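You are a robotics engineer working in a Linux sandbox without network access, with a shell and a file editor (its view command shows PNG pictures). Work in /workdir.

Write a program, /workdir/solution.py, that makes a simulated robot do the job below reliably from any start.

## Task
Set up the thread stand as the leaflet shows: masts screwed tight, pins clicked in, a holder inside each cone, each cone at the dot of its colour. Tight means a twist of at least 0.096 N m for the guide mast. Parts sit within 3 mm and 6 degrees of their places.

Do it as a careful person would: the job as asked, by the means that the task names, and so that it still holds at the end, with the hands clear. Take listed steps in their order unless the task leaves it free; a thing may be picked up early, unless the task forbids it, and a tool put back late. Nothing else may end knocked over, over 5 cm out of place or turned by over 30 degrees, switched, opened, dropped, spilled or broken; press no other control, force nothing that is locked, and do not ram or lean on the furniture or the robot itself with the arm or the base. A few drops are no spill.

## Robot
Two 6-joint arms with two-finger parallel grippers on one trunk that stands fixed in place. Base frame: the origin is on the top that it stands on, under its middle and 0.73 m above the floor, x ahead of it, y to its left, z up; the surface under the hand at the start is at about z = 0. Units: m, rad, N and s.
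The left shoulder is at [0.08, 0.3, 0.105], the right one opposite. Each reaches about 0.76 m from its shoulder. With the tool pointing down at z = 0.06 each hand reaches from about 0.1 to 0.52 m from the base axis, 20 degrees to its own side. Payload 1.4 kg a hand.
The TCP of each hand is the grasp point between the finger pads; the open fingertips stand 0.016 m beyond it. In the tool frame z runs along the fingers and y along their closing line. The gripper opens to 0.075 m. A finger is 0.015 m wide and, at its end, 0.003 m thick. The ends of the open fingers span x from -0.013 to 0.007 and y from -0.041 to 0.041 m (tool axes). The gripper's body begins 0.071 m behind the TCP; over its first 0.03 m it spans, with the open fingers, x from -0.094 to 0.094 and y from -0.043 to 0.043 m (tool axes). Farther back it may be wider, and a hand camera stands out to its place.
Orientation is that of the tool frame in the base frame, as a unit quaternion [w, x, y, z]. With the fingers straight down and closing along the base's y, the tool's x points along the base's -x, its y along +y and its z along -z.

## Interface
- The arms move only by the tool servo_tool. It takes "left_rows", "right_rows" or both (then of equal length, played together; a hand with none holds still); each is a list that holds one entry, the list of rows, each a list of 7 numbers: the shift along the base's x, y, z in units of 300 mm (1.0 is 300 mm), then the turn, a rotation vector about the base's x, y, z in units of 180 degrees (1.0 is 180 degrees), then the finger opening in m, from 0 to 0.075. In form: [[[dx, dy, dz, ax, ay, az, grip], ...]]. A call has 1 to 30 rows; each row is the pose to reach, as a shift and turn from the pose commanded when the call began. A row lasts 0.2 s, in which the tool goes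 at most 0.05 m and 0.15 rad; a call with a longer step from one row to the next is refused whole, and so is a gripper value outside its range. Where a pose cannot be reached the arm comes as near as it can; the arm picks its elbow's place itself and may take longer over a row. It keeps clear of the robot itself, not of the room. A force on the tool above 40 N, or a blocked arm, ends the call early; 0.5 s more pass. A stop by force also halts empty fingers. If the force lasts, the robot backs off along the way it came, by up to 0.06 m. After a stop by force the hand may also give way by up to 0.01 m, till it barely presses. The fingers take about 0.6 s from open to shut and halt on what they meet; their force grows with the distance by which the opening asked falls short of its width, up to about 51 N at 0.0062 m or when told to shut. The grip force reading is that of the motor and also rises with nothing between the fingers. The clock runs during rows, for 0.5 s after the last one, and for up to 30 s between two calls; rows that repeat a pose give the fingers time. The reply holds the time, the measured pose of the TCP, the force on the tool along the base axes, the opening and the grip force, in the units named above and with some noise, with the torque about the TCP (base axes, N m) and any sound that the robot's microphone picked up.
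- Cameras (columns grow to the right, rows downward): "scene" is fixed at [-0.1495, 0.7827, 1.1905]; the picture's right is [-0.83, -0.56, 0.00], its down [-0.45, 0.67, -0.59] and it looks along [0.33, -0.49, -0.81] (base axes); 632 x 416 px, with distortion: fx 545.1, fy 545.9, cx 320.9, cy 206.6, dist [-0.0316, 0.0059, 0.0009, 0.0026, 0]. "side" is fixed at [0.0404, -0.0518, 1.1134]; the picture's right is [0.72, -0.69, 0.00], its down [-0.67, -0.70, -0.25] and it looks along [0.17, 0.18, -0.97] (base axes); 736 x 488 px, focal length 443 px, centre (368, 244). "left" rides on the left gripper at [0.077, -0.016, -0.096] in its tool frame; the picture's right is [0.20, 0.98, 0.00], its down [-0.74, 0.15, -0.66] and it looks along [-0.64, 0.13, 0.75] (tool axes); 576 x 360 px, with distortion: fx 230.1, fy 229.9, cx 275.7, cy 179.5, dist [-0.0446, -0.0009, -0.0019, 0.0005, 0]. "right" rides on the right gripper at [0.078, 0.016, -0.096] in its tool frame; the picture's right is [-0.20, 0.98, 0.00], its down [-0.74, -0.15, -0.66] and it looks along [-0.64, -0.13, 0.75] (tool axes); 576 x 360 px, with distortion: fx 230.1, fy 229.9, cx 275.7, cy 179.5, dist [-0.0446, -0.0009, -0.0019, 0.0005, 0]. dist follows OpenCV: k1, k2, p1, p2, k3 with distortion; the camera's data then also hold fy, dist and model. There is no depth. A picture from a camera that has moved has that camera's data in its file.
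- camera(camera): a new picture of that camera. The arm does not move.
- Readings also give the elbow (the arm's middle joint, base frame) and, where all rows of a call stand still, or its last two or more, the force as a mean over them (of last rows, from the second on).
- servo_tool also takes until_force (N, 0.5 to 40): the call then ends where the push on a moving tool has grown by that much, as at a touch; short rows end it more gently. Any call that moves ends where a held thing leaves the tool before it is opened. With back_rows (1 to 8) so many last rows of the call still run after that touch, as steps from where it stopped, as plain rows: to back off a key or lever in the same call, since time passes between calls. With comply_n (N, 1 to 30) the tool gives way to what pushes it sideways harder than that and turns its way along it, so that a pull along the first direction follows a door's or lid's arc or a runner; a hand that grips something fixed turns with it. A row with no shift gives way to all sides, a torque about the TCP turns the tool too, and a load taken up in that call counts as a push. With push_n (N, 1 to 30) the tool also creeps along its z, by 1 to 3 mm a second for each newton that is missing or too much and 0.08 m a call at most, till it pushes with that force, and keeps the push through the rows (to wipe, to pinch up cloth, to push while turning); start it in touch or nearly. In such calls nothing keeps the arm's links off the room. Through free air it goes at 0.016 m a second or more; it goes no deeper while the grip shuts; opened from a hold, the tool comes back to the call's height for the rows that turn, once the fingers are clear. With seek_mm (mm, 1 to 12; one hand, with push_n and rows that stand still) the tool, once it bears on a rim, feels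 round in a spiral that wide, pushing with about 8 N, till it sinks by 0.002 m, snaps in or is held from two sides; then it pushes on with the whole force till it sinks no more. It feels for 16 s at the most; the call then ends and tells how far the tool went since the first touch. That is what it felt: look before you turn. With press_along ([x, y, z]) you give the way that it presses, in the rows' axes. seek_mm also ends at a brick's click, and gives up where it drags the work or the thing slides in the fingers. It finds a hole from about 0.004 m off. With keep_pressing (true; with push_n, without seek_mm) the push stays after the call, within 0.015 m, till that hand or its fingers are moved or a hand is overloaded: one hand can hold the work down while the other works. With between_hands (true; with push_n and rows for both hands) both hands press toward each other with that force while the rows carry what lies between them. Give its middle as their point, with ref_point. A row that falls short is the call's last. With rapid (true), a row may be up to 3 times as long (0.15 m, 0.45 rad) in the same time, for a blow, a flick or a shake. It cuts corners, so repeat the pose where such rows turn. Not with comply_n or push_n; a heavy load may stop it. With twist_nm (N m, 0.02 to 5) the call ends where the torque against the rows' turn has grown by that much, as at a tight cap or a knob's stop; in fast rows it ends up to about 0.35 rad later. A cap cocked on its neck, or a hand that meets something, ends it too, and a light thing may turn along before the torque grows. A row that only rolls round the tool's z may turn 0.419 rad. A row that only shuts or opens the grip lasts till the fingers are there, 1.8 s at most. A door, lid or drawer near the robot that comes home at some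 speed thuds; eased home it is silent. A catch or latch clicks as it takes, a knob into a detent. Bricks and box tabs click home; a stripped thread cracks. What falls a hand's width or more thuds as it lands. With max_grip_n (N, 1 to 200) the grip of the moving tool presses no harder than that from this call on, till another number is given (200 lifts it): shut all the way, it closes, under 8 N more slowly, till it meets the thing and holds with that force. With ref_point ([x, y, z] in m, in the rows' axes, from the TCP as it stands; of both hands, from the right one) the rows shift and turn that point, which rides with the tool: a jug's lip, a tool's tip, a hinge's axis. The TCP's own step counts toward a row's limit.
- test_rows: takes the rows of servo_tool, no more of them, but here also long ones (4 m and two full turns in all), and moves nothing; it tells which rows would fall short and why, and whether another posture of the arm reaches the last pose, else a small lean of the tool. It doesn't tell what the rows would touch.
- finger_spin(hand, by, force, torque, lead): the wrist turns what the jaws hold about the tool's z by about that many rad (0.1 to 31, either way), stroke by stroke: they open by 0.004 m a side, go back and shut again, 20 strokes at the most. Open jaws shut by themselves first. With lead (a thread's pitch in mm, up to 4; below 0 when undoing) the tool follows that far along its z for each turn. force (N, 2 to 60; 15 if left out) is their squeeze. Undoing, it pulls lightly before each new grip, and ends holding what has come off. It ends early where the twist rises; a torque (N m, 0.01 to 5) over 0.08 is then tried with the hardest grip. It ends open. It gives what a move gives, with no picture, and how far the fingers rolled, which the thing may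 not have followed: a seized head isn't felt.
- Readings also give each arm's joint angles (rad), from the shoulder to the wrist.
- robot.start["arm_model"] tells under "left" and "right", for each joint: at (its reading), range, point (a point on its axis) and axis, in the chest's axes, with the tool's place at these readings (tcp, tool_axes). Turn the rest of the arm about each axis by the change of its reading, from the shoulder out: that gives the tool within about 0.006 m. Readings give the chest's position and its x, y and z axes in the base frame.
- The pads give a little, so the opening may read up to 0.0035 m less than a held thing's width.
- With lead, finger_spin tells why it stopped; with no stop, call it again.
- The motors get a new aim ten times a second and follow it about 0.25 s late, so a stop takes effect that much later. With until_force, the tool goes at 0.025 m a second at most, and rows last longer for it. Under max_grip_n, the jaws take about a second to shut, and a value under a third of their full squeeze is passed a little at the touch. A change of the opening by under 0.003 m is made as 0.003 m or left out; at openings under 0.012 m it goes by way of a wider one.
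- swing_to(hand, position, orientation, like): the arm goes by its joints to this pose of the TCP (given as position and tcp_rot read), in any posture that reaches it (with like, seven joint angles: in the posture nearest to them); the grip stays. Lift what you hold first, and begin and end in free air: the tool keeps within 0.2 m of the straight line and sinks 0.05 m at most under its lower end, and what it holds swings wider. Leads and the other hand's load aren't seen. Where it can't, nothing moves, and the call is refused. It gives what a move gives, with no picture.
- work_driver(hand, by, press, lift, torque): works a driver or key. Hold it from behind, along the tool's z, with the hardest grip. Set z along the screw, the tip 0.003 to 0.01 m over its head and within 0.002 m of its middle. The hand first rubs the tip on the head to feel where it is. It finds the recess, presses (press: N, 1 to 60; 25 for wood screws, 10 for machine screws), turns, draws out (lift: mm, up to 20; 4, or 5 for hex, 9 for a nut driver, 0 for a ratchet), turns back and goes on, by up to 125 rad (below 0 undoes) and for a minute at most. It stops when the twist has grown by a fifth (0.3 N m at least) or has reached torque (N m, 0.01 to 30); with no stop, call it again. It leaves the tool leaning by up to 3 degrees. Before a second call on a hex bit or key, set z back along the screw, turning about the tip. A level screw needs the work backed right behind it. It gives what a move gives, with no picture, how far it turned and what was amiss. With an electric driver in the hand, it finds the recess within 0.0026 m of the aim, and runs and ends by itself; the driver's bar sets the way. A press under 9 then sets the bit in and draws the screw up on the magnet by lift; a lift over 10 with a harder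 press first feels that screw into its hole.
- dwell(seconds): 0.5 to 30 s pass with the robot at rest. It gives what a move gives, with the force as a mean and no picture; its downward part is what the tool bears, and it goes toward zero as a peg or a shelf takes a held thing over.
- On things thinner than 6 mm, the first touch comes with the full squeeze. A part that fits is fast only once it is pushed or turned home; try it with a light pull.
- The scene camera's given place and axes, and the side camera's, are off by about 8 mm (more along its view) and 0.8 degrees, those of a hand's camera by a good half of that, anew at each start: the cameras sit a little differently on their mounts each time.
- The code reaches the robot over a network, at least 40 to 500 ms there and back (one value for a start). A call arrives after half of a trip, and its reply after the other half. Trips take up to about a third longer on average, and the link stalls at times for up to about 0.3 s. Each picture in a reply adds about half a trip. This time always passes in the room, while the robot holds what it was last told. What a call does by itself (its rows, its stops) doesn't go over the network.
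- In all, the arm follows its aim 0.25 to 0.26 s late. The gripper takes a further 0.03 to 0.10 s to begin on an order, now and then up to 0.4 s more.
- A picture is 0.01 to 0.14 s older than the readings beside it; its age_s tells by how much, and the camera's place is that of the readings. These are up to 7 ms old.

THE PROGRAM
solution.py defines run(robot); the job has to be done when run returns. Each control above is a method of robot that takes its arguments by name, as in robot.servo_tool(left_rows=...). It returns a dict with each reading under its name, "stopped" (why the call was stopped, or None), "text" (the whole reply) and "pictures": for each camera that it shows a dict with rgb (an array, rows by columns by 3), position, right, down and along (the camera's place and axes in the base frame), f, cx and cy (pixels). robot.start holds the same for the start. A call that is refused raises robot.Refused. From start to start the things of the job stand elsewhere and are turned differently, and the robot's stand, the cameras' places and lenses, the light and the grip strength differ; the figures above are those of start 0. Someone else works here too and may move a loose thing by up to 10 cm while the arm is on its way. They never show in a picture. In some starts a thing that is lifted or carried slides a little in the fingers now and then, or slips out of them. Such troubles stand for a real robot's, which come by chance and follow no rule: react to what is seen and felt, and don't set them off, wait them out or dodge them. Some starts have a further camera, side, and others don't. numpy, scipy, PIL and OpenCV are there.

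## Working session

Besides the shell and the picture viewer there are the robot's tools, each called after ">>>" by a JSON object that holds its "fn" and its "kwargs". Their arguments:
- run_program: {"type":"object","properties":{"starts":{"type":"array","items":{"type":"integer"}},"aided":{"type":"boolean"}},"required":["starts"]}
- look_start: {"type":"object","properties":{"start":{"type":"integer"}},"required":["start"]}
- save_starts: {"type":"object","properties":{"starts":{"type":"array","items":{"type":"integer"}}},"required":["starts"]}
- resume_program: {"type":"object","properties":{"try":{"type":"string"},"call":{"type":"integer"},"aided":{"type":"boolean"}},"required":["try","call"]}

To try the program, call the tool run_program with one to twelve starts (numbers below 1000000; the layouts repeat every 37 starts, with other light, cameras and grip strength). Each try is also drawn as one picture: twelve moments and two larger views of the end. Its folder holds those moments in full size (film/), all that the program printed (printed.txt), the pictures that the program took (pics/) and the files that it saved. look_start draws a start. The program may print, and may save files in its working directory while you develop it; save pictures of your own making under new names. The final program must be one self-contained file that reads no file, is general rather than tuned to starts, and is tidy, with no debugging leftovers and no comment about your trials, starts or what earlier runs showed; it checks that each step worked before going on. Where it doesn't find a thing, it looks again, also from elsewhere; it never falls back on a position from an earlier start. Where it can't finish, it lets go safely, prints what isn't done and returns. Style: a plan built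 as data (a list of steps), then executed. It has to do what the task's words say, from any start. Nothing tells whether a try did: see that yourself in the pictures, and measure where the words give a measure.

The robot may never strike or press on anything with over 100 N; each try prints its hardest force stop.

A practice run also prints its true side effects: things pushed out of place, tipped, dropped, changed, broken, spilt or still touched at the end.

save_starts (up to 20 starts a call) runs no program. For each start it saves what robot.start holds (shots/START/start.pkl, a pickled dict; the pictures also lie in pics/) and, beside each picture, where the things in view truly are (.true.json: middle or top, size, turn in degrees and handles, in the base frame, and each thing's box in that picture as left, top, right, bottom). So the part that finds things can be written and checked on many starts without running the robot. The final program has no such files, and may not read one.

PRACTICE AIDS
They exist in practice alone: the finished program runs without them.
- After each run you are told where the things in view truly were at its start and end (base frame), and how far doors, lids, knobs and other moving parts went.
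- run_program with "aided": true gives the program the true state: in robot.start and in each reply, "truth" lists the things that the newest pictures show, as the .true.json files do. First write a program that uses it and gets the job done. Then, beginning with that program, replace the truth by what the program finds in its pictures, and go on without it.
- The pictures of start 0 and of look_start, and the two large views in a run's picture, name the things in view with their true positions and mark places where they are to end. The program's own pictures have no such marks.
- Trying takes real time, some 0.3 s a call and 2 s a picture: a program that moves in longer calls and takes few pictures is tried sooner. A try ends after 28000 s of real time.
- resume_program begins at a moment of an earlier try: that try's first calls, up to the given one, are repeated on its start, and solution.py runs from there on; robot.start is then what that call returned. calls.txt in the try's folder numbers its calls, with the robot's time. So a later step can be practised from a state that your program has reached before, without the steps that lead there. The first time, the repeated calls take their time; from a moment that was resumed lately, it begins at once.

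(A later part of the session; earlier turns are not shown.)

```bash
cd /workdir; cat src/d_model.py
```

```text
# ---------------------------------------------------------------- the plate, the mat and the hand
# The plate's frame lies in the middle of its top, x toward the studs. The mat's lies in its middle.

MAT_TOP, MAT_HALF = 0.009, np.array([0.165, 0.44])
MAT_GRID, GRID_START = 0.05, 0.4253
PLATE_TOP, PLATE_HALF = 0.027, np.array([0.06, 0.18])
STATIONS = np.arange(-2, 3) * 0.068
DOTS = np.array([[-0.04885, y, 0.0002] for y in STATIONS])
HOLES = np.array([[-0.0119, y, -0.00015] for y in STATIONS])
DOT_RADIUS, HOLE_RADIUS = 0.00665, 0.00407
STUDS = np.array([[0.042, y, 0] for y in (-0.15, 0.15)])
OPEN = 0.075

# A finger in the tool's frame, y counted from its pad: level z, front x, back x, thickness.
FINGER = np.array([[16, 5, -7, 3], [0, 5, -25, 7], [-20, 5, -42, 13], [-40, 5, -68, 25], [-50, 5, -95, 32],
                   [-66, 5, -95, 32]]) * MM
# The outline of a fingertip as the hand's camera sees it, from the pad's back to the outer side.
FINGERTIP = np.array([[-15.2, 0.1, 4], [-5.2, 0.1, 14.7], [4.4, 0.3, 15.1], [5.6, 2.5, 15.2], [5.7, 5.2, 0]]) * MM


@dataclass
class Marks:
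    """Points on the lines of a body, with the lines' direction and the way across them."""
    points: np.ndarray
    along: np.ndarray
    across: np.ndarray

    def __add__(self, other):
        return Marks(np.r_[self.points, other.points], np.r_[self.along, other.along],
                     np.r_[self.across, other.across])

    def where(self, keep):
        return Marks(self.points[keep], self.along[keep], self.across[keep])

    def at(self, pose):
        return Marks(carry(pose, self.points), self.along @ pose[:3, :3].T, self.across @ pose[:3, :3].T)


def join(marks):
    first, *rest = marks
    return sum(rest, first)


def line_marks(start, end, across, pitch, trim=0.0):
    start, end = np.asarray(start, float), np.asarray(end, float)
    along, size = unit(end - start), length(end - start)
    count = max(1, int((size - 2 * trim) / pitch))
    places = trim + (np.arange(count) + 0.5) * (size - 2 * trim) / count
    return Marks(start + places[:, None] * along, np.tile(along, (count, 1)), np.tile(across, (count, 1)))


def ring_marks(middles, radius, count=16):
    """Circles, the way across pointing inward."""
    ring = circle(count)
    return join(Marks(middle + radius * ring, np.cross(Z, ring), -ring) for middle in middles)


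def rectangle_marks(half, pitch, z=0.0):
    """A rectangle's sides, the way across pointing outward."""
    corners = np.array([[1, -1, 0], [1, 1, 0], [-1, 1, 0], [-1, -1, 0]]) * np.r_[half, 0] + z * Z
    return join(line_marks(a, b, unit(np.cross(b - a, Z)), pitch, 3 * MM)
                for a, b in zip(corners, np.roll(corners, -1, 0)))


def box_corners(low, high):
    return lattice(*zip(low, high))


PLATE_PRINT = ring_marks(DOTS, DOT_RADIUS)
PLATE_BORES = ring_marks(HOLES, HOLE_RADIUS)
PLATE_OUTLINE = rectangle_marks(PLATE_HALF, 5 * MM)
MAT_LINES = join([line_marks([x, -0.43, 0], [x, 0.43, 0], X, 0.01) for x in span(0.15, MAT_GRID)]
                 + [line_marks([-0.15, y, 0], [0.15, y, 0], Y, 0.01) for y in np.arange(18) * MAT_GRID - GRID_START])


def fingertip_marks(opening):
    marks = []
    for side in (1, -1):
        outline = (FINGERTIP + Y * opening / 2) * [1, side, 1]
        inward = np.array([Y * side, Y * side, -Z, -Y * side])
        marks += [line_marks(a, b, way, 1.5 * MM, 0.8 * MM) for a, b, way in zip(outline, outline[1:], inward)]
    return join(marks)


def hand_hulls(opening):
    """Convex pieces that make up what the hand's own camera sees of the hand."""
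    pieces = [box_corners([-0.095, -0.062, -0.088], [0.014, 0.062, -0.054])]
    for side, pair in itertools.product((1, -1), zip(FINGER, FINGER[1:])):
        pieces.append(np.concatenate([box_corners([back, opening / 2, z], [front, opening / 2 + thick, z])
                                      for z, front, back, thick in pair]) * [1, side, 1])
    return pieces


def level_pose(x, y, yaw, z):
    return moved(turn(2, yaw), np.stack(np.broadcast_arrays(x, y, z), -1))


def within(pose, half, points, margin=0.0):
    """Whether points lie over the rectangle with this pose and half size."""
    return (abs(carry(inverse(pose), points)[..., :2]) < half + margin).all(-1)


# ---------------------------------------------------------------- where the hands truly are

@dataclass
class Stance:
    """An arm as read: joint angles, the way each joint last moved, the load and the opening."""
    q: np.ndarray
    heading: np.ndarray
    load: float = 0.0
    opening: float = OPEN


# What makes an arm's readings wrong: usual value and spread, joint by joint.
ARM_ERRORS = {
    "offset": (0, 0.025),
    "sag": (np.array([0, 1, 0.7, 10, 14, 14]) * 1e-3, np.array([0.1, 0.6, 1, 5, 8, 8]) * 1e-3),
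    "slack": (np.array([-2.5, -1, -0.4, -0.8, -1.6, -1.8]) * 1e-3, 0.8e-3),
    "local": (0, np.array([0.9, 0.6, 0.6, 1, 1.2, 1.5]) * 1e-3),
    "mount": (0, np.array([0.005] * 3 + [0.008] * 3)),
}
LOCAL_RANGE = 0.3


def point_lever(offset):
    """How a twist about a point moves what lies at offset from it."""
    return np.block([[np.eye(3), np.cross(offset, np.eye(3))], [np.zeros((3, 3)), np.eye(3)]])


class Locator:
    """One Kalman filter for the poses of plate and robot and for the errors of both arms.

    The mat stays where it is first seen: all else is reckoned from it.
    """

    def __init__(self, mounts):
        self.mounts = mounts
        blocks = {"plate": (np.zeros(3), 0.1), "stand": (np.zeros(6), np.array([0.03, 0.03, 0.003, 0.015, 0.015, 0.06]))}
        blocks.update({(hand, name): (np.zeros(6) + usual, spread)
                       for hand in HANDS for name, (usual, spread) in ARM_ERRORS.items()})
        ends = np.cumsum([len(usual) for usual, _ in blocks.values()])
        self.at = {key: slice(end - len(blocks[key][0]), end) for key, end in zip(blocks, ends)}
        self.state = np.concatenate([usual for usual, _ in blocks.values()])
        self.cover = np.diag(np.concatenate([0 * usual + spread for usual, spread in blocks.values()]) ** 2)
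        self.mat = None
        self.last_seen = {hand: np.zeros(6) for hand in HANDS}

    def __getitem__(self, key):
        return self.state[self.at[key]]

    @property
    def plate(self):
        return level_pose(*self["plate"], PLATE_TOP)

    @property
    def stand(self):
        """The robot's base frame, which is not quite level."""
        return nudge(np.eye(4), self["stand"])

    def floor(self, points):
        """The level of what lies under points."""
        return np.where(within(self.plate, PLATE_HALF, points), PLATE_TOP,
                        np.where(within(self.mat, MAT_HALF, points), MAT_TOP, 0.0))

    def restart_plate(self, place):
        """Forget what was known of the plate's pose and begin again from place."""
        at = self.at["plate"]
        self.state[at] = place
        self.cover[at], self.cover[:, at] = 0, 0
        self.loosen_plate(0.1, 0.3)

    def remember(self):
        return self.state.copy(), self.cover.copy(), self.mat

    def recall(self, memory):
        self.state, self.cover, self.mat = memory[0].copy(), memory[1].copy(), memory[2]

    def loosen_plate(self, shift, angle):
        self.cover[self.at["plate"], self.at["plate"]] += np.diag([shift, shift, angle]) ** 2

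    def nearness(self, hand, q):
        return np.exp(-length(q - self.last_seen[hand]) / LOCAL_RANGE)[..., None]

    def causes(self, hand, stance):
        """The factor that goes with each kind of joint error."""
        return {"offset": np.ones(6), "sag": weight_torques(hand, stance.q, stance.load), "slack": stance.heading,
                "local": self.nearness(hand, stance.q) * np.ones(6)}

    def joint_error(self, hand, stance):
        return sum(factor * self[hand, name] for name, factor in self.causes(hand, stance).items())

    def true_joints(self, hand, stance):
        return stance.q + self.joint_error(hand, stance)

    def mount(self, hand):
        return nudge(self.mounts[hand], self[hand, "mount"])

    def camera(self, hand, stance):
        return self.stand @ forward(hand, self.true_joints(hand, stance)) @ self.mount(hand)

    def arrive(self, hand, q):
        """Let the error that belongs to one posture fade on the way to another."""
        at, keep = self.at[hand, "local"], 0.95 * self.nearness(hand, q)
        self.state[at] *= keep
        self.cover[at] *= keep
        self.cover[:, at] *= keep
        self.cover[at, at] += np.diag((1 - keep ** 2) * ARM_ERRORS["local"][1] ** 2)
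        self.last_seen[hand] = q

    def levers(self, hand, stance):
        """How the state moves the camera against each body: a twist about the camera per element."""
        frames = self.stand @ links(hand, self.true_joints(hand, stance))
        eye = (frames[6] @ self.mount(hand))[:3, 3]
        hand_lever = np.zeros((6, len(self.state)))
        hand_lever[:, self.at[hand, "mount"]] = np.kron(np.eye(2), frames[6, :3, :3])
        mat_lever = hand_lever.copy()
        for name, factor in self.causes(hand, stance).items():
            mat_lever[:, self.at[hand, name]] = joint_twists(frames, eye) * factor
        mat_lever[:, self.at["stand"]] = point_lever(eye - self["stand"][:3])
        plate_lever = mat_lever.copy()
        plate_lever[:, self.at["plate"]] = -point_lever(eye - self.plate[:3, 3])[:, [0, 1, 5]]
        return {"hand": hand_lever, "mat": mat_lever, "plate": plate_lever}

    def doubt(self, hand, stance):
        """By what angle the sight of the hand's camera may be off."""
        lever = self.levers(hand, stance)["plate"] * np.c_[[4, 4, 4, 1, 1, 1]]
        return np.sqrt(np.trace(lever @ self.cover @ lever.T) / 3)

    def centre_mat(self, views):
        """Shift the mat by whole squares to where the pictures show it."""
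        squares = lattice(span(0.4, MAT_GRID / 2), span(0.7, MAT_GRID / 2), [0])
        points, votes = carry(self.mat, squares), 0
        for view in views:
            colours = sample(cv2.blur(view.rgb, (3, 3)), view.project(points)) + 1e-3
            plain = view.sees(points) & (length(points - view.eye) < 0.5) & ~self.behind_plate(view, points)
            votes = votes + plain * (mat_coloured(colours) - 0.6)
        shifts = lattice(span(0.2, MAT_GRID), span(0.2, MAT_GRID), [0])
        scores = [votes[within(frame(shift), MAT_HALF, squares)].sum() for shift in shifts]
        self.mat = self.mat @ frame(shifts[np.argmax(scores)])

    def behind_plate(self, view, points):
        sight = view.eye + (points - view.eye) * (PLATE_TOP - view.eye[2]) / (MAT_TOP - view.eye[2])
        return within(self.plate, PLATE_HALF, sight, 4 * MM) | within(self.plate, PLATE_HALF, points, 4 * MM)

    def fit(self, view, hand, stance, measure, reaches):
        """Correct the state by what measure(reach) finds in the picture.

        It yields a body, points of it, their normals in the picture, the offsets in pixels
        at which they are found, and the spread of those.
        """
        before = self.state.copy()
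        for reach in reaches:
            view.pose = self.camera(hand, stance)
            levers = self.levers(hand, stance)
            slopes, misses, spreads = [np.zeros((0, len(before)))], [[]], [[]]
            for body, points, normals, offsets, spread in measure(reach):
                pull = view.gradient(points, normals)
                slopes.append(-np.c_[pull, np.cross(points - view.eye, pull)] @ levers[body])
                misses.append(offsets)
                spreads.append(np.full(len(points), spread))
            slope, miss, spread = np.concatenate(slopes), np.concatenate(misses), np.concatenate(spreads)
            total = miss + slope @ (self.state - before)
            for scale in (0.5, 0.25, 0.15):
                weight = 1 / (1 + (miss / (scale * reach)) ** 2) ** 2 / spread ** 2
                cover = np.linalg.solve(np.eye(len(before)) + self.cover @ (slope.T * weight) @ slope, self.cover)
                self.state = before + cover @ (slope.T @ (weight * total))
                miss = total - slope @ (self.state - before)
        self.cover = (cover + cover.T) / 2
        view.pose = self.camera(hand, stance)

    def plate_edges(self, view, reach):
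        outline = PLATE_OUTLINE.at(self.plate)
        marks = (PLATE_PRINT + PLATE_BORES).at(self.plate) + outline.where(
            dot(view.eye - outline.points, outline.across) < 0)
        pixels, normals = view.across(marks.points, marks.along, marks.across)
        offsets, steps = find_edges(view.whiteness, pixels, normals, reach)
        bright = sample(view.whiteness, pixels + (offsets[:, None] - 2) * normals)
        seen = view.sees(marks.points) & (length(marks.points - view.eye) < 0.5)
        good = seen & (steps > 0.12 * bright) & (bright > 0.45)
        view.plate_seen, view.plate_met = seen.sum(), (good & (abs(offsets) < 1)).sum()
        return "plate", marks.points[good], normals[good], offsets[good], 1.0

    def mat_lines(self, view, reach):
        marks = MAT_LINES.at(self.mat)
        marks = marks.where(view.sees(marks.points) & ~self.behind_plate(view, marks.points)
                            & (length(marks.points - view.eye) < 0.42))
        pixels, normals = view.across(marks.points, marks.along, marks.across)
        offsets, heights = find_ridges(view.light, pixels, normals, reach)
        tint = profiles(view.rgb, pixels, normals, 4, smear=3) + 1e-3
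        good = (heights > 0.04) & (heights < 0.45) & mat_coloured(tint).all(1)
        view.mat_seen, view.mat_met = mat_coloured(tint).all(1).sum(), (good & (abs(offsets) < 1)).sum()
        return "mat", marks.points[good], normals[good], offsets[good], 1.5

    def fingertips(self, view, hand, stance, reach):
        marks = fingertip_marks(stance.opening).at(view.pose @ inverse(self.mount(hand)))
        pixels, normals = view.across(marks.points, marks.along, marks.across)
        offsets, steps = find_edges(view.whiteness, pixels, normals, reach)
        behind = view.on_level(pixels - 4 * normals, PLATE_TOP)
        bright = sample(view.whiteness, pixels + (offsets[:, None] - 2.5) * normals)
        good = within(self.plate, PLATE_HALF, behind, -4 * MM) & (steps > 0.15 * bright)
        return "hand", marks.points[good], normals[good], offsets[good], 1.5


def mat_coloured(rgb):
    red, green, blue = np.moveaxis(np.log(rgb), -1, 0)
    return (red - green > 0.06) & (red - green < 0.45) & (abs(green - blue - 0.02) < 0.2) & (green < -0.35)


def spots_on_white(view):
    """Round dark or coloured spots on a bright ground: their pixels and colours against that ground."""
    ground = cv2.morphologyEx(view.whiteness, cv2.MORPH_CLOSE, cv2.getStructuringElement(cv2.MORPH_ELLIPSE, (41, 41)))
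    dark = (view.whiteness < 0.68 * ground) & (ground > 0.5)
    count, labels, stats, middles = cv2.connectedComponentsWithStats(dark.astype(np.uint8))
    pixels, tints = [], []
    for label in range(1, count):
        left, top, width, height, area = stats[label]
        if not 4 <= area <= 1500 or not sample(view.depth, middles[label]):
            continue
        rows, columns = np.nonzero(labels[top:top + height, left:left + width] == label)
        small, large = np.linalg.eigvalsh(np.cov(columns, rows) + np.eye(2) / 12)
        if area < 0.9 * 4 * np.pi * np.sqrt(small * large) or large > 9 * small:
            continue
        around = middles[label] + circle(16)[:, :2] * (np.array([width, height]) * 0.6 + 3)
        pixels.append(middles[label])
        tints.append(np.log(sample(view.rgb, middles[label]) / np.median(sample(view.rgb, around) + 1e-3, 0)))
    return np.reshape(pixels, (-1, 2)), np.reshape(tints, (-1, 3))


def match_plate(view, hues):
    """Find the plate's dots and holes anywhere in a picture.

    Gives the plate's place, the points that were found, their pixels and the hues of the
    dots, or None. While hues is None all five dots have to show.
    """
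    pixels, tints = spots_on_white(view)
    colours = chroma(tints)
    spots = view.on_level(pixels, PLATE_TOP)[:, :2] @ [1, 1j]
    points = np.r_[DOTS, HOLES]
    model = points[:, :2] @ [1, 1j]
    alike = (abs(colours) > 0.3)[None] | (np.arange(10) >= 5)[:, None]
    if hues is not None:
        alike[:5] &= abs(np.angle(colours[None] / hues[:, None])) < 0.45
    best, most = None, 0
    for (i, a), (j, b) in itertools.combinations(np.argwhere(alike[:5]), 2):
        scale = (spots[b] - spots[a]) / (model[j] - model[i]) if i != j else 0
        if not 0.85 < abs(scale) < 1.18:
            continue
        gaps = np.where(alike, abs((spots[a] + scale * (model - model[i]))[:, None] - spots), 1)
        found = gaps.min(1) < 0.013
        score = np.sum(1 - gaps.min(1)[found] / 0.03)
        if score > most and (found[:5].all() and found[5:].sum() > 1 if hues is None else found.sum() > 2):
            middle, which = spots[a] - scale * model[i], gaps.argmin(1)
            place = [middle.real, middle.imag, np.angle(scale)]
            best, most = (place, points[found], pixels[which[found]], colours[which[:5]]), score
    return best


def match_grid(view, plate):
    """The place of the mat that fits the lines in a picture best, up to whole squares."""
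    ridge = cv2.GaussianBlur(view.light, (0, 0), 0.8) - cv2.GaussianBlur(view.light, (0, 0), 2.5)
    on_mat = mat_coloured(cv2.blur(view.rgb, (3, 3))) & (view.depth > 1)
    rows, columns = np.nonzero(cv2.erode(on_mat.astype(np.uint8), np.ones((7, 7), np.uint8)))
    points = view.on_level(np.c_[np.r_[columns, 0], np.r_[rows, 0]], MAT_TOP)[:-1]
    keep = (length(points - view.eye) < 0.35) & ~within(plate, PLATE_HALF, points, 0.02)
    weights = np.clip(ridge[rows, columns][keep], -0.05, 0.05)
    places = (points[keep, :2] - plate[:2, 3]) @ [1, 1j]

    def best_phase(values):
        bins = (values / MAT_GRID * 25 % 25).astype(int) % 25
        votes = np.bincount(bins, weights, 25) / np.sqrt(np.bincount(bins, minlength=25) + 20)
        return votes.max(), (votes.argmax() + 0.5) * MAT_GRID / 25

    fits = [(*best_phase(turned.real), *best_phase(turned.imag), yaw)
            for yaw in span(0.5, 0.006) for turned in [places * np.exp(-1j * yaw)]]
    _, x, _, y, yaw = max(fits, key=lambda fit: fit[0] + fit[2])
    return np.r_[plate[:2, 3] + carry(turn(2, yaw), [x, y + GRID_START % MAT_GRID, 0])[:2], yaw]


class Eyes:
    """Takes in the pictures of the hands' cameras and keeps the locator true."""

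    def __init__(self, start):
        self.lenses = {hand: View(start["pictures"][hand]) for hand in HANDS}
        self.locator = Locator({hand: inverse(read_pose(start, hand)) @ self.lenses[hand].pose for hand in HANDS})
        self.dot_colours = None
        self.whites = {}

    def hide_hand(self, view, hand, opening, held=()):
        tool = view.pose @ inverse(self.locator.mount(hand))
        for hull in (*hand_hulls(opening), *held):
            view.hide_hull(carry(tool, hull), 4 if hand in self.whites else 8)

    def lens(self, hand, opening):
        """A view from the origin that tells which way the hand's camera can see."""
        lens = self.lenses[hand]
        lens.pose, lens.depth[12:-12, 12:-12] = np.eye(4), 9
        self.hide_hand(lens, hand, opening)
        return lens

    def take_in(self, view, hand, stance, spheres, held=()):
        """Give the view its true pose, and tell whether that could be done.

        spheres: what may stand in the way. held: hulls of what the hand holds, in the tool's frame.
        """
        locator = self.locator
        locator.arrive(hand, stance.q)
        locator.loosen_plate(0.1 * MM, 0.0005)
        view.pose = locator.camera(hand, stance)
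        view.plate_seen = view.plate_met = view.mat_seen = view.mat_met = 0
        self.hide_hand(view, hand, stance.opening, held)
        view.hide_behind(spheres)
        if hand in self.whites:
            view.balance(self.whites[hand])
        if locator.doubt(hand, stance) > 0.012:
            self.find_plate(view, hand, stance, anew=not self.whites)
        if locator.doubt(hand, stance) > 0.025 or not (hand in self.whites or view.plate_met):
            return False
        if hand not in self.whites:
            points = carry(locator.plate, lattice(span(0.05, 0.005), span(0.17, 0.005), [0]))
            colours = sample(view.raw, view.project(points[view.sees(points)]))
            self.whites[hand] = np.median(colours[colours.sum(1) >= np.median(colours.sum(1))], 0)
            view.balance(self.whites[hand])

        def measure(reach, plate=True):
            if plate:
                yield locator.plate_edges(view, reach)
            if locator.mat is not None:
                yield locator.mat_lines(view, reach)
            if not held and stance.opening > 0.06:
                yield locator.fingertips(view, hand, stance, max(reach * 1.5, 3))

        before, reaches, gridless = locator.remember(), (7, 5, 3, 2.5), locator.mat is None
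        if gridless:
            locator.mat = level_pose(*match_grid(view, locator.plate), MAT_TOP)
        locator.fit(view, hand, stance, measure, reaches)
        if gridless and view.mat_met < max(40, 0.5 * view.mat_seen):
            locator.recall(before)
            locator.fit(view, hand, stance, measure, reaches)
        elif view.plate_seen > 40 and view.plate_met < 0.3 * view.plate_seen:
            locator.recall(before)
            locator.fit(view, hand, stance, lambda reach: measure(reach, plate=False), reaches)
            self.find_plate(view, hand, stance, anew=True)
        return True

    def find_plate(self, view, hand, stance, anew):
        """Look for the plate all over the picture and fit to it; anew: it may be anywhere."""
        locator = self.locator
        match = match_plate(view, self.dot_colours)
        if match is None:
            return
        place, points, pixels, colours = match
        before = locator.remember()
        if anew:
            locator.restart_plate(place)

        def spots(reach):
            for normal in np.eye(2):
                true = carry(locator.plate, points)
                yield "plate", true, np.tile(normal, (len(true), 1)), (pixels - view.project(true)) @ normal, 3.0

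        locator.fit(view, hand, stance, spots, (200, 50, 20))
        locator.fit(view, hand, stance, lambda reach: [locator.plate_edges(view, reach)], (5, 3))
        if view.plate_met < max(40, 0.4 * view.plate_seen):
            locator.recall(before)
            view.pose, view.plate_met = locator.camera(hand, stance), 0
        elif self.dot_colours is None:
            self.dot_colours = colours
```

```bash
cd /workdir; cat src/e_parts.py src/f_plan.py
```

```text
# ---------------------------------------------------------------- the parts
# A part's frame lies in its foot, z along its axis. The bar lies along its x.

def beads(start, end, radius, pitch=None):
    """Spheres along a line: x, y, z and radius."""
    start, end = np.asarray(start, float), np.asarray(end, float)
    count = int(np.ceil(length(end - start) / (pitch or 1.3 * radius))) + 1
    return np.c_[np.linspace(start, end, count), np.full(count, radius)]


def rod_beads(rods):
    """Rods are rows of two ends and two radii."""
    return np.concatenate([beads(rod[:3], rod[3:6], (rod[6] + rod[7]) / 2) for rod in np.asarray(rods)])


@dataclass(eq=False)
class Shape:
    """A round part as a stack of frusta: lower z, upper z, lower radius, upper radius.

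    drawn: the frusta whose outline shows in a picture. finish: "dark", "coloured" or "shiny".
    """
    name: str
    finish: str
    mass: float
    frusta: np.ndarray
    drawn: np.ndarray

    @property
    def height(self):
        return self.frusta[:, 1].max()

    @property
    def middle(self):
        return Z * self.height / 2

    def radius(self, z):
        return np.interp(z, self.frusta[:, :2].ravel(), self.frusta[:, 2:].ravel())

    def rods(self):
        return np.array([[0, 0, low, 0, 0, high, wide, narrow] for low, high, wide, narrow in self.frusta])

    def hulls(self):
        return [np.r_[circle(12) * wide + Z * low, circle(12) * narrow + Z * high] for low, high, wide, narrow in self.frusta]

    def core(self):
        """Points well inside the part, toward its ends."""
        return np.outer([0.2, 0.7], Z * self.height)

    def attitudes(self):
        """The ways in which it can rest: upright, then lying."""
        low, high, wide, narrow = self.frusta[np.diff(self.frusta[:, :2]).argmax()]
        lying = turn(2, np.arange(16) * np.pi / 8) @ turn(1, np.pi / 2 + np.arctan2(wide - narrow, high - low))
        return np.r_[[np.eye(4)], lying]

    def outline(self, eyes):
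        """For eyes in the part's frame: runs of three points on the outline, each point with
        the piece of line that it stands for and a direction that leads out of the part."""
        toward, away, level = np.arctan2(eyes[:, 1:2], eyes[:, :1]), length(eyes[:, None, :2]), eyes[:, 2:]
        pieces = []
        for low, high, wide, narrow in self.drawn:
            slope = (narrow - wide) / (high - low)
            half = np.arccos(np.clip((wide + slope * (level - low)) / away, -1, 1))
            count = 3 * int(np.ceil((high - low) / 0.022))
            z = (low + (np.arange(count) + 0.5) / count * (high - low))[:, None]
            for side in (-1, 1):
                out = radial(toward + side * half)
                pieces.append((out * (wide + slope * (z - low)) + z * Z, (out * slope + Z) * (high - low) / count, out))
            count = 6 if wide > 8 * MM else 3
            for z, radius, way in ((low, wide, -1), (high, narrow, 1)):
                capped = (level - z) * way > 0
                arc = np.where(capped, np.pi - half, half)
                out = radial(toward + np.pi * capped + arc * (2 * np.arange(count) + 1 - count) / count)
                pieces.append((out * radius + z * Z, np.cross(Z, out) * radius * 2 * arc[..., None] / count, out + way * Z))
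        return [np.concatenate(column, 1) for column in zip(*(np.broadcast_arrays(*piece) for piece in pieces))]


class BoxShape(Shape):
    """A flat box that lies along its x."""

    def __init__(self, name, finish, mass, size):
        self.half = np.array(size) * MM / 2
        super().__init__(name, finish, mass, np.array([[0, 2 * self.half[2], self.half[1], self.half[1]]]), None)

    def rods(self):
        return np.array([[*(self.half * [-1, 0, 1]), *(self.half * [1, 0, 1]), self.half[1], self.half[1]]])

    def core(self):
        return self.half * lattice([-0.9, -0.45, 0.45, 0.9], [0], [1.5])

    def attitudes(self):
        return turn(2, np.arange(0, np.pi, 0.03))

    def hulls(self):
        return [box_corners(self.half * [low, -1, 0], self.half * [low + 0.25, 1, 2]) for low in np.arange(-1, 1, 0.25)]

    def outline(self, eyes):
        pieces = []
        for along, count in enumerate((24, 3)):
            steps = (2 * np.arange(count)[:, None] + 1 - count) / count * np.eye(3)[along]
            for side, level in itertools.product((-1, 1), repeat=2):
                faces = np.array([np.eye(3)[1 - along] * side, Z * level])
                facing = (eyes - self.middle) @ faces.T > abs(faces) @ self.half
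                shows = (facing[:, 0] != facing[:, 1])[:, None, None]
                piece = np.eye(3)[along] * 2 * self.half / count * (1, 5)[along]
                pieces.append(((steps + faces.sum(0)) * self.half + self.middle, piece * shows, faces.sum(0)))
        return [np.concatenate(column, 1) for column in zip(*(np.broadcast_arrays(*piece) for piece in pieces))]


def millimetres(*rows):
    return np.array(rows) * MM


MAST = Shape("mast", "shiny", 0.08, millimetres([0, 16, 8.5, 8.5], [16, 135, 7.5, 7.5], [135, 150, 3, 3]),
             millimetres([0, 135, 7.6, 7.5], [135, 150, 3, 3]))
PIN = Shape("pin", "shiny", 0.025, millimetres([0, 60, 4, 4], [60, 68, 4, 2.2]), millimetres([0, 66, 3.9, 3.9]))
HOLDER = Shape("holder", "dark", 0.01, millimetres([0, 28, 13, 9]), millimetres([0, 28, 13, 9]))
CONE = Shape("cone", "coloured", 0.06, millimetres([0, 73, 24, 17], [73, 85, 10.5, 10]), millimetres([4, 73, 23.8, 17]))
BAR = BoxShape("guide bar", "dark", 0.06, (330, 16, 8))
RACK = BoxShape("rack of pins", "coloured", 0.05, (225, 30, 12))
RACK_HOLES = np.outer(np.arange(-2, 3), X * 0.045)
WOOD = 0.45 * np.exp(0.63j)


@dataclass(eq=False)
class Part:
    shape: Shape
    pose: np.ndarray
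    colour: complex = None
    seated: bool = False

    @property
    def foot(self):
        return self.pose[:3, 3]

    @property
    def axis(self):
        return self.pose[:3, 2]

    @property
    def middle(self):
        return carry(self.pose, self.shape.middle)

    def rods(self):
        rods = self.shape.rods()
        return np.c_[carry(self.pose, rods[:, :3]), carry(self.pose, rods[:, 3:6]), rods[:, 6:]]


# ---------------------------------------------------------------- parts in pictures

def likeness(view, colour):
    """How much each pixel is like thread of this colour, or with None like dark plastic."""
    if colour not in view.likenesses:
        tint = cv2.GaussianBlur(view.tint, (0, 0), 0.8) @ [1, 1j]
        if colour is None:
            like = np.clip((0.21 - abs(tint + 0.03)) / 0.13, 0, 1) * np.clip((-0.75 - view.light) / 0.4, 0, 1)
        else:
            like = np.clip(2 * (tint / colour).real - 3 * abs((tint / colour).imag) - 0.4, 0, 1)
        view.likenesses[colour] = like.astype(np.float32)
    return view.likenesses[colour]


def evidence(view, shape, colour, poses, blur=1.2):
    """For each pose: the pixels of its outline that the picture bears out, that are in sight, and all.

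    The picture is probed blur pixels inside and outside the outline.
    """
    eyes = carry(inverse(poses), view.eye)
    points, pieces, outward = shape.outline(eyes)
    sights = points - eyes[:, None]
    distance = length(sights)
    across = np.cross(pieces, sights) * (view.focal[0] / distance ** 2)[..., None]
    weight = length(across)
    step = unit(across) * (np.sign(dot(across, outward)) * blur * distance / view.focal[0])[..., None]
    inner, outer = view.project(carry(poses, points - step)), view.project(carry(poses, points + step))
    seen = np.minimum(*(sample(view.depth, pixels, cv2.INTER_NEAREST) for pixels in (inner, outer))) > distance
    image = view.log_rgb if shape.finish == "shiny" else likeness(view, colour)[..., None]
    inside, outside = (sample(image, pixels).reshape(len(poses), -1, 3, image.shape[2]) for pixels in (inner, outer))
    steps = inside - outside
    if shape.finish == "shiny":
        contrast = length(steps - 0.6 * steps.mean(-1, keepdims=True)).min(2) ** 2
        fit = contrast / (contrast + 0.06 ** 2) * (abs(chroma(inside.mean(2))) < 0.55)
    else:
        fit = steps.mean((2, 3))
    runs = weight.reshape(len(poses), -1, 3).sum(2)
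    in_sight = runs * seen.reshape(len(poses), -1, 3).all(2)
    return np.array([(fit * in_sight).sum(1), in_sight.sum(1), runs.sum(1)])


def support(views, shape, colour, poses, blur=1.2):
    """The evidence of several views together."""
    total = np.zeros((3, len(poses)))
    middles = carry(poses, shape.middle)
    for view in views:
        ahead = unit(middles - view.eye) @ view.pose[:3, 2]
        near = np.flatnonzero((ahead > 0.45) & (length(middles - view.eye) < 0.5))
        for first in range(0, len(near), 2000):
            total[:, near[first:first + 2000]] += evidence(view, shape, colour, poses[near[first:first + 2000]], blur)
    return total


def share(total, doubt=30):
    """The share of the outline in sight that is borne out; little to go by counts against it."""
    return total[0] / (total[1] + doubt)


def best_pose(views, part, moves, spreads, chance):
    """Fit a part to pictures. moves(steps) gives poses for steps that are about spreads in size."""
    spreads = np.asarray(spreads, float)
    middle, cover = np.zeros(len(spreads)), np.eye(len(spreads))
    par = 0.2 if part.shape.finish == "shiny" else 0.3
    for blur in (2.5, 2, 1.5, 1.2, 1.2, 1.2):
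        steps = np.r_[[middle], chance.multivariate_normal(middle, cover, 60 * len(spreads))]
        good, in_sight, _ = support(views, part.shape, part.colour, moves(steps * spreads), min(blur, 1.5) if par < 0.3 else blur)
        best = steps[np.argsort(par * in_sight - good + 2 * np.log1p(steps ** 2).sum(1))[:6 * len(spreads)]]
        middle, cover = best.mean(0), 1.5 * np.cov(best.T) + 0.1 * cover
    return moves(middle[None] * spreads)[0]


class Finder:
    """Finds the parts that rest on the table in pictures whose poses are known."""

    def __init__(self, locator, chance):
        self.locator, self.chance = locator, chance

    def rested(self, shape, middles, attitudes):
        """Poses with these attitudes, their middles over middles, let down on what is under them."""
        poses = moved(attitudes, middles - carry(attitudes, shape.middle))
        corners = carry(poses, np.concatenate(shape.hulls()))
        return moved(poses, Z * (self.locator.floor(corners) - corners[..., 2]).max(-1)[..., None])

    def fit(self, views, part, reach):
        """Bring the pose of a resting part into line with the pictures; gives the evidence."""
        shape, start = part.shape, part.pose
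        middle, attitude = part.middle, frame(0 * Z, start[:3, :3])
        floors = self.locator.floor(carry(start, np.concatenate(shape.hulls())) * 1.0)
        if isinstance(shape, BoxShape):
            spreads = [reach, reach, 0.003 if shape is BAR else 1e-5, 4 * reach]

            def moves(steps):
                return nudge(start, np.insert(steps, [3, 3], 0, 1))
        elif part.seated:
            spreads = [reach, reach]

            def moves(steps):
                return moved(start, np.c_[steps, np.zeros(len(steps))])
        else:
            tipping = 0.25 if np.ptp(floors) else 1e-4
            spreads = [reach, reach, tipping, tipping, 0.15]

            def moves(steps):
                return self.rested(shape, middle + steps[:, :3] * [1, 1, 0], nudge(attitude, np.c_[0 * steps[:, :3], steps[:, 2:]]))
        part.pose = best_pose(views, part, moves, spreads, self.chance)
        return support(views, shape, part.colour, part.pose[None])[:, 0]

    def search(self, views, shape, colour, cells, taken):
        """The parts of one kind that the pictures show over cells, the surest first.

        taken: the parts that are known already.
        """
        def filled(points):
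            like, count = 0, 0.1
            for view in views:
                seen = view.sees(points) & (length(points - view.eye) < 0.5)
                like, count = like + seen * sample(likeness(view, colour), view.project(points)), count + seen
            return (like + 0.05) / count

        cells = cells + Z * self.locator.floor(cells)[:, None]
        levels = {shape.height / 2, shape.radius(shape.height / 2)}
        cells = cells[np.max([filled(cells + Z * level) for level in levels], 0) > 0.55]
        if not len(cells):
            return []
        poses = self.rested(shape, cells[:, None], shape.attitudes()).reshape(-1, 4, 4)
        poses = poses[filled(carry(poses, shape.core())).min(1) > 0.4]
        poses = poses[self.chance.permutation(len(poses))[:8000]]
        scores = share(support(views, shape, colour, poses, 3)) + 0.05 * (poses[:, 2, 2] > 0.9)
        found = []
        for part in peaks_among(shape, colour, poses, scores, taken, 0.3):
            total = self.fit(views, part, 3 * MM)
            if share(total) > 0.45 and not any(clash(part, other) for _, other in found):
                found.append((share(total), part))
        return [part for _, part in sorted(found, key=lambda pair: -pair[0])]


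def clash(part, other):
    """Whether two parts would take the same room."""
    mine, theirs = rod_beads(part.rods()), rod_beads(other.rods())
    return (length(mine[:, None, :3] - theirs[:, :3]) < 0.75 * (mine[:, 3:] + theirs[:, 3])).any()


def peaks_among(shape, colour, poses, scores, taken, least, most=10):
    """Yield the poses that score best, and at least so much, in their neighbourhoods."""
    scores, middles = scores.copy(), carry(poses, shape.middle)
    for _ in range(most):
        if not len(scores) or scores.max() < least:
            return
        best = scores.argmax()
        part = Part(shape, poses[best], colour)
        part.score = scores[best]
        scores[length(middles - middles[best]) < max(0.022, shape.height / 3)] = 0
        if not any(clash(part, other) for other in taken):
            yield part


# ---------------------------------------------------------------- keeping clear

def finger_spheres():
    rows = []
    for z in np.array([14.5, 8, 0, -9, -19, -30, -42, -55]) * MM:
        front, back, thick = (np.interp(-z, -FINGER[:, 0], column) for column in FINGER.T[1:])
        radius = thick / 2
        rows.append(beads([front - radius, radius, z], [back + 0.6 * radius, radius, z], radius, 1.6 * radius + 3 * MM))
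    return np.concatenate(rows)


def part_spheres(shape):
    spheres = []
    for low, high, wide, narrow in shape.frusta:
        if wide < 9 * MM:
            spheres.append(beads(Z * (low + wide), Z * (high - wide), wide, 9 * MM))
            continue
        for z in np.linspace(low + 4 * MM, high - 4 * MM, int((high - low) / 0.022) + 2):
            spheres.append(np.c_[circle(8) * (shape.radius(z) - 3 * MM) + Z * z, np.full(8, 4 * MM)])
    return np.concatenate(spheres)


FINGER_SPHERES = finger_spheres()
PALM_SPHERES = np.concatenate([beads([-0.081, y, -0.075], [-0.008, y, -0.075], 0.016, 0.025) for y in span(0.031, 0.031)]
                              + [beads([-0.044, 0, -0.11], [-0.044, 0, -0.17], 0.033)])
# The links as rods: the frame that carries them, their ends and their radius.
LINK_RODS = ((1, 0.1 * Z, UPPER_ARM * Z, 0.046), (2, FOREARM * Z, FOREARM, 0.04), (3, 0 * Z, -WRIST * Z, 0.045),
             (4, 0 * X, 0.055 * X, 0.036))


def hand_spheres(hand, opening):
    finger = FINGER_SPHERES + [0, opening / 2, 0, 0]
    lens = np.array([0.086, -0.018 * HANDS[hand], -0.11])
    return np.concatenate([finger, finger * [1, -1, 1, 1], PALM_SPHERES, [[*lens, 0.022]],
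                           beads([-0.01, 0, -0.125], lens + [-0.02, 0, -0.008], 0.014, 0.02)])


def arm_rods(frames):
    """An arm with its hand as rods, with room to spare."""
    hand = ((6, [-0.044, 0, -0.19], [-0.044, 0, -0.06], 0.07), (6, [-0.02, 0, -0.06], [-0.01, 0, 0.016], 0.055),
            (6, [0, 0, -0.115], [0.1, 0, -0.115], 0.035))
    rods = []
    for link, start, end, radius in LINK_RODS + hand:
        start, end = carry(frames[link], start), carry(frames[link], end)
        cap = unit(end - start) * radius * (link < 6)
        rods.append([*(start - cap), *(end + cap), radius, radius])
    return rods


def box(pose, low, high):
    """A box as its middle's pose and its half size."""
    low, high = np.asarray(low, float), np.asarray(high, float)
    return pose @ frame((low + high) / 2), (high - low) / 2


class Obstacles:
    """Rods (two ends, two radii) and boxes."""

    def __init__(self, rods, boxes):
        rods = np.array(rods, np.float32)
        self.start, self.size = rods[:, :3], length(rods[:, 3:6] - rods[:, :3])
        self.way, self.wide, self.taper = unit(rods[:, 3:6] - rods[:, :3]), rods[:, 6], rods[:, 7] - rods[:, 6]
        into = inverse(np.array([pose for pose, _ in boxes])).astype(np.float32)
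        self.box_axes = np.transpose(into[:, :3, :3], (1, 0, 2)).reshape(-1, 3)
        self.box_shift = into[:, :3, 3].T.reshape(-1, 1)
        self.box_half = np.array([half for _, half in boxes], np.float32).T.reshape(-1, 1)

    def distance(self, points):
        flat = points.reshape(-1, 3).astype(np.float32).T
        along = self.way @ flat - dot(self.start, self.way)[:, None]
        square = (flat * flat).sum(0) - 2 * self.start @ flat + dot(self.start, self.start)[:, None]
        near = np.clip(along, 0, self.size[:, None])
        aside = np.sqrt(np.maximum(square - along * along, 0)) - self.wide[:, None] - near * (self.taper / self.size)[:, None]
        rods = (np.maximum(aside, 0) ** 2 + (along - near) ** 2).min(0)
        outside = np.maximum(abs(self.box_axes @ flat + self.box_shift) - self.box_half, 0) ** 2
        boxes = outside.reshape(3, -1, flat.shape[1]).sum(0).min(0)
        return np.sqrt(np.minimum(rods, boxes)).reshape(points.shape[:-1])


def trunk(hand):
    """The fixed parts of the robot, and the room that it keeps round the foot of this arm."""
    root = arm_root(hand) * [1, 1, 0]
    rods = [[0, 0, 0, 0, 0, 0.048, 0.052, 0.052], [0, 0, 0, 0, 0, 0.1, 0.033, 0.033], [0, 0, 0.1, -0.162, 0, 0.555, 0.02, 0.02],
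            [*root, *(root + 0.115 * Z), 0.061, 0.061]]
    return Obstacles(rods, [box(frame(root), [-0.042, -0.103, 0], [0.042, 0.103, 0.056])])


class Room:
    """The room that one arm has, with its fingers so far open and perhaps a part in them.

    The hand is to stay above the level lid.
    """

    def __init__(self, arm, obstacles, opening, shape=None, in_hand=None, lid=0.0):
        self.arm, self.obstacles, self.trunk, self.lid = arm, obstacles, trunk(arm.hand), lid
        spheres = hand_spheres(arm.hand, opening)
        if shape is not None:
            held = part_spheres(shape)
            spheres = np.r_[spheres, np.c_[carry(in_hand, held[:, :3]), held[:, 3]]]
        arm_bodies = [(link, beads(start, end, radius)) for link, start, end, radius in LINK_RODS]
        self.bodies = arm_bodies + [(6, spheres)]
        self.outer_bodies = arm_bodies[2:] + [(6, hand_spheres(arm.hand, OPEN))]

    @staticmethod
    def spheres(bodies, frames):
        return (np.concatenate([carry(frames[:, link], spheres[:, :3]) for link, spheres in bodies], 1),
                np.concatenate([spheres[:, 3] for _, spheres in bodies]))

    def own_gaps(self, postures):
        """The gaps to the robot itself, which goes by what its motors count."""
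        frames = links(self.arm.hand, self.arm.counted(postures))
        points, radii = self.spheres(self.outer_bodies, frames)
        upper = carry(inverse(frames[:, 1]), points)
        upper[..., 2] -= np.clip(upper[..., 2], 0, UPPER_ARM)
        return (np.minimum(self.trunk.distance(points), length(upper) - 0.035) - radii).min(1)

    def clearance(self, postures):
        """The least gap between the arm and anything else, for each posture."""
        gaps = [np.zeros(0)]
        for first in range(0, len(postures), 48):
            batch = postures[first:first + 48]
            points, radii = self.spheres(self.bodies, self.arm.locator.stand @ links(self.arm.hand, batch))
            over = (points[..., 2] - radii)[:, len(self.bodies[0][1]):].min(1) - self.lid
            gaps.append(np.min([(self.obstacles.distance(points) - radii).min(1), self.own_gaps(batch) - 2 * MM, over], 0))
        return np.concatenate(gaps)

    def route(self, start, goal, margin=0.015):
        """Postures from start to goal that keep the margin; near both ends less will do."""
        ends = np.array([start, goal])
        least = self.clearance(ends) - 2 * MM

        def clear(postures):
            near = least + 0.08 * abs(postures[:, None] - ends).max(2)
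            return self.clearance(postures) >= np.minimum(margin, near.min(1))

        def leg(a, b):
            return np.linspace(a, b, int(length((b - a) * JOINT_SWEEP) / 0.012) + 2)

        if clear(leg(start, goal)).all():
            return ends
        chance = np.random.default_rng(0)
        for scatter in (0.15, 0.3, 0.5):
            share = np.clip(chance.uniform(-0.4, 1.4, (260, 1)), 0, 1)
            nodes = start + share * (goal - start) + chance.normal(size=(260, 6)) * scatter * [0.7, 1, 1, 1.3, 1, 1.3]
            nodes -= chance.uniform(0, 2 * scatter, (260, 1)) * [0, 1, 0, 0, 0, 0]
            nodes = nodes[self.arm.room(nodes) > 0.03]
            nodes = np.r_[ends, nodes[clear(nodes)][:70]]
            costs = length((nodes[:, None] - nodes) * JOINT_SWEEP) + 0.03
            checked = set()
            for _ in range(400):
                total, before = dijkstra(costs, indices=0, return_predecessors=True)
                if np.isinf(total[1]):
                    break
                chain = [1]
                while chain[0]:
                    chain.insert(0, before[chain[0]])
                for a, b in zip(chain, chain[1:]):
                    if (a, b) not in checked and not clear(leg(nodes[a], nodes[b])).all():
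                        costs[a, b] = costs[b, a] = 0
                        break
                    checked.add((a, b))
                else:
                    return nodes[chain]
        raise Trouble(f"the {self.arm.hand} arm finds no free way")


JOINT_SWEEP = np.array([0.45, 0.45, 0.4, 0.27, 0.22, 0.12])


def eased(corners, pace=0.045):
    """Rows along a route that start and end gently, and slow down at its corners."""
    rows = []
    for a, b in zip(corners, corners[1:]):
        count = int(max(length((b - a) * JOINT_SWEEP) / pace, abs(b - a).max() / 0.12) * 1.25) + 2
        part = np.arange(1, count + 1) / count
        rows.append(a + (b - a) * (part + part * part * (3 - 2 * part))[:, None] / 2)
    return np.concatenate(rows)


STUD_HEIGHT = 0.014
# Where the hands don't go, reckoned from the mat: the leaflet behind it, and the walls.
SURROUNDINGS = [(frame([0.19, 0, 0]) @ turn(1, 0.2), [0, -0.24, -0.1], [0.3, 0.24, 0.3]),
                (np.eye(4), [0.38, -2, 0], [1, 2, 2]), (np.eye(4), [-2, -1, 0], [2, -0.65, 2])]
# The same before the mat is found, reckoned from the robot.
UNKNOWN = [(np.eye(4), [0.47, -2, 0], [1, 2, 2]), (np.eye(4), [-2, -1, 0], [2, -0.46, 2])]


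class World:
    """What stands on the table, as far as it is known."""

    def __init__(self, locator, arms):
        self.locator, self.arms = locator, arms
        self.parts, self.fittings = [], []
        self.mat_known = False

    def rods(self, hand, without=(), parked=False):
        locator = self.locator
        rods = [[*stud, *(stud + Z * STUD_HEIGHT), 4 * MM, 4 * MM] for stud in carry(locator.plate, STUDS)]
        rods += [[*(arm_root(side) * [1, 1, 0]), *arm_root(side), 0.04, 0.04] for side in HANDS]
        rods += [[0, 0, 0, 0, 0, 0.05, 0.048, 0.048], [0, 0, 0.1, -0.162, 0, 0.555, 0.02, 0.02]]
        for other in self.arms.values():
            if other.hand != hand:
                rods += arm_rods(locator.stand @ links(other.hand, other.rest if parked else other.joints))
        return np.array(rods + [rod for part in self.parts if part not in without for rod in part.rods()])

    def obstacles(self, hand, without=(), parked=False):
        mat, plate = self.locator.mat, self.locator.plate
        boxes = [box(np.eye(4), [-2, -2, -1], [2, 2, 0]), *self.fittings]
        boxes += [box(frame(arm_root(side) * [1, 1, 0]), [-0.038, -0.102, -0.1], [0.038, 0.102, 0.02]) for side in HANDS]
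        if self.mat_known:
            boxes += [box(mat, np.r_[-MAT_HALF, -0.1], np.r_[MAT_HALF, 0]), box(plate, np.r_[-PLATE_HALF, -0.1], np.r_[PLATE_HALF, 0])]
            boxes += [box(mat @ pose, low, high) for pose, low, high in SURROUNDINGS]
        else:
            boxes += [box(*corners) for corners in UNKNOWN]
        return Obstacles(self.rods(hand, without, parked), boxes)
```

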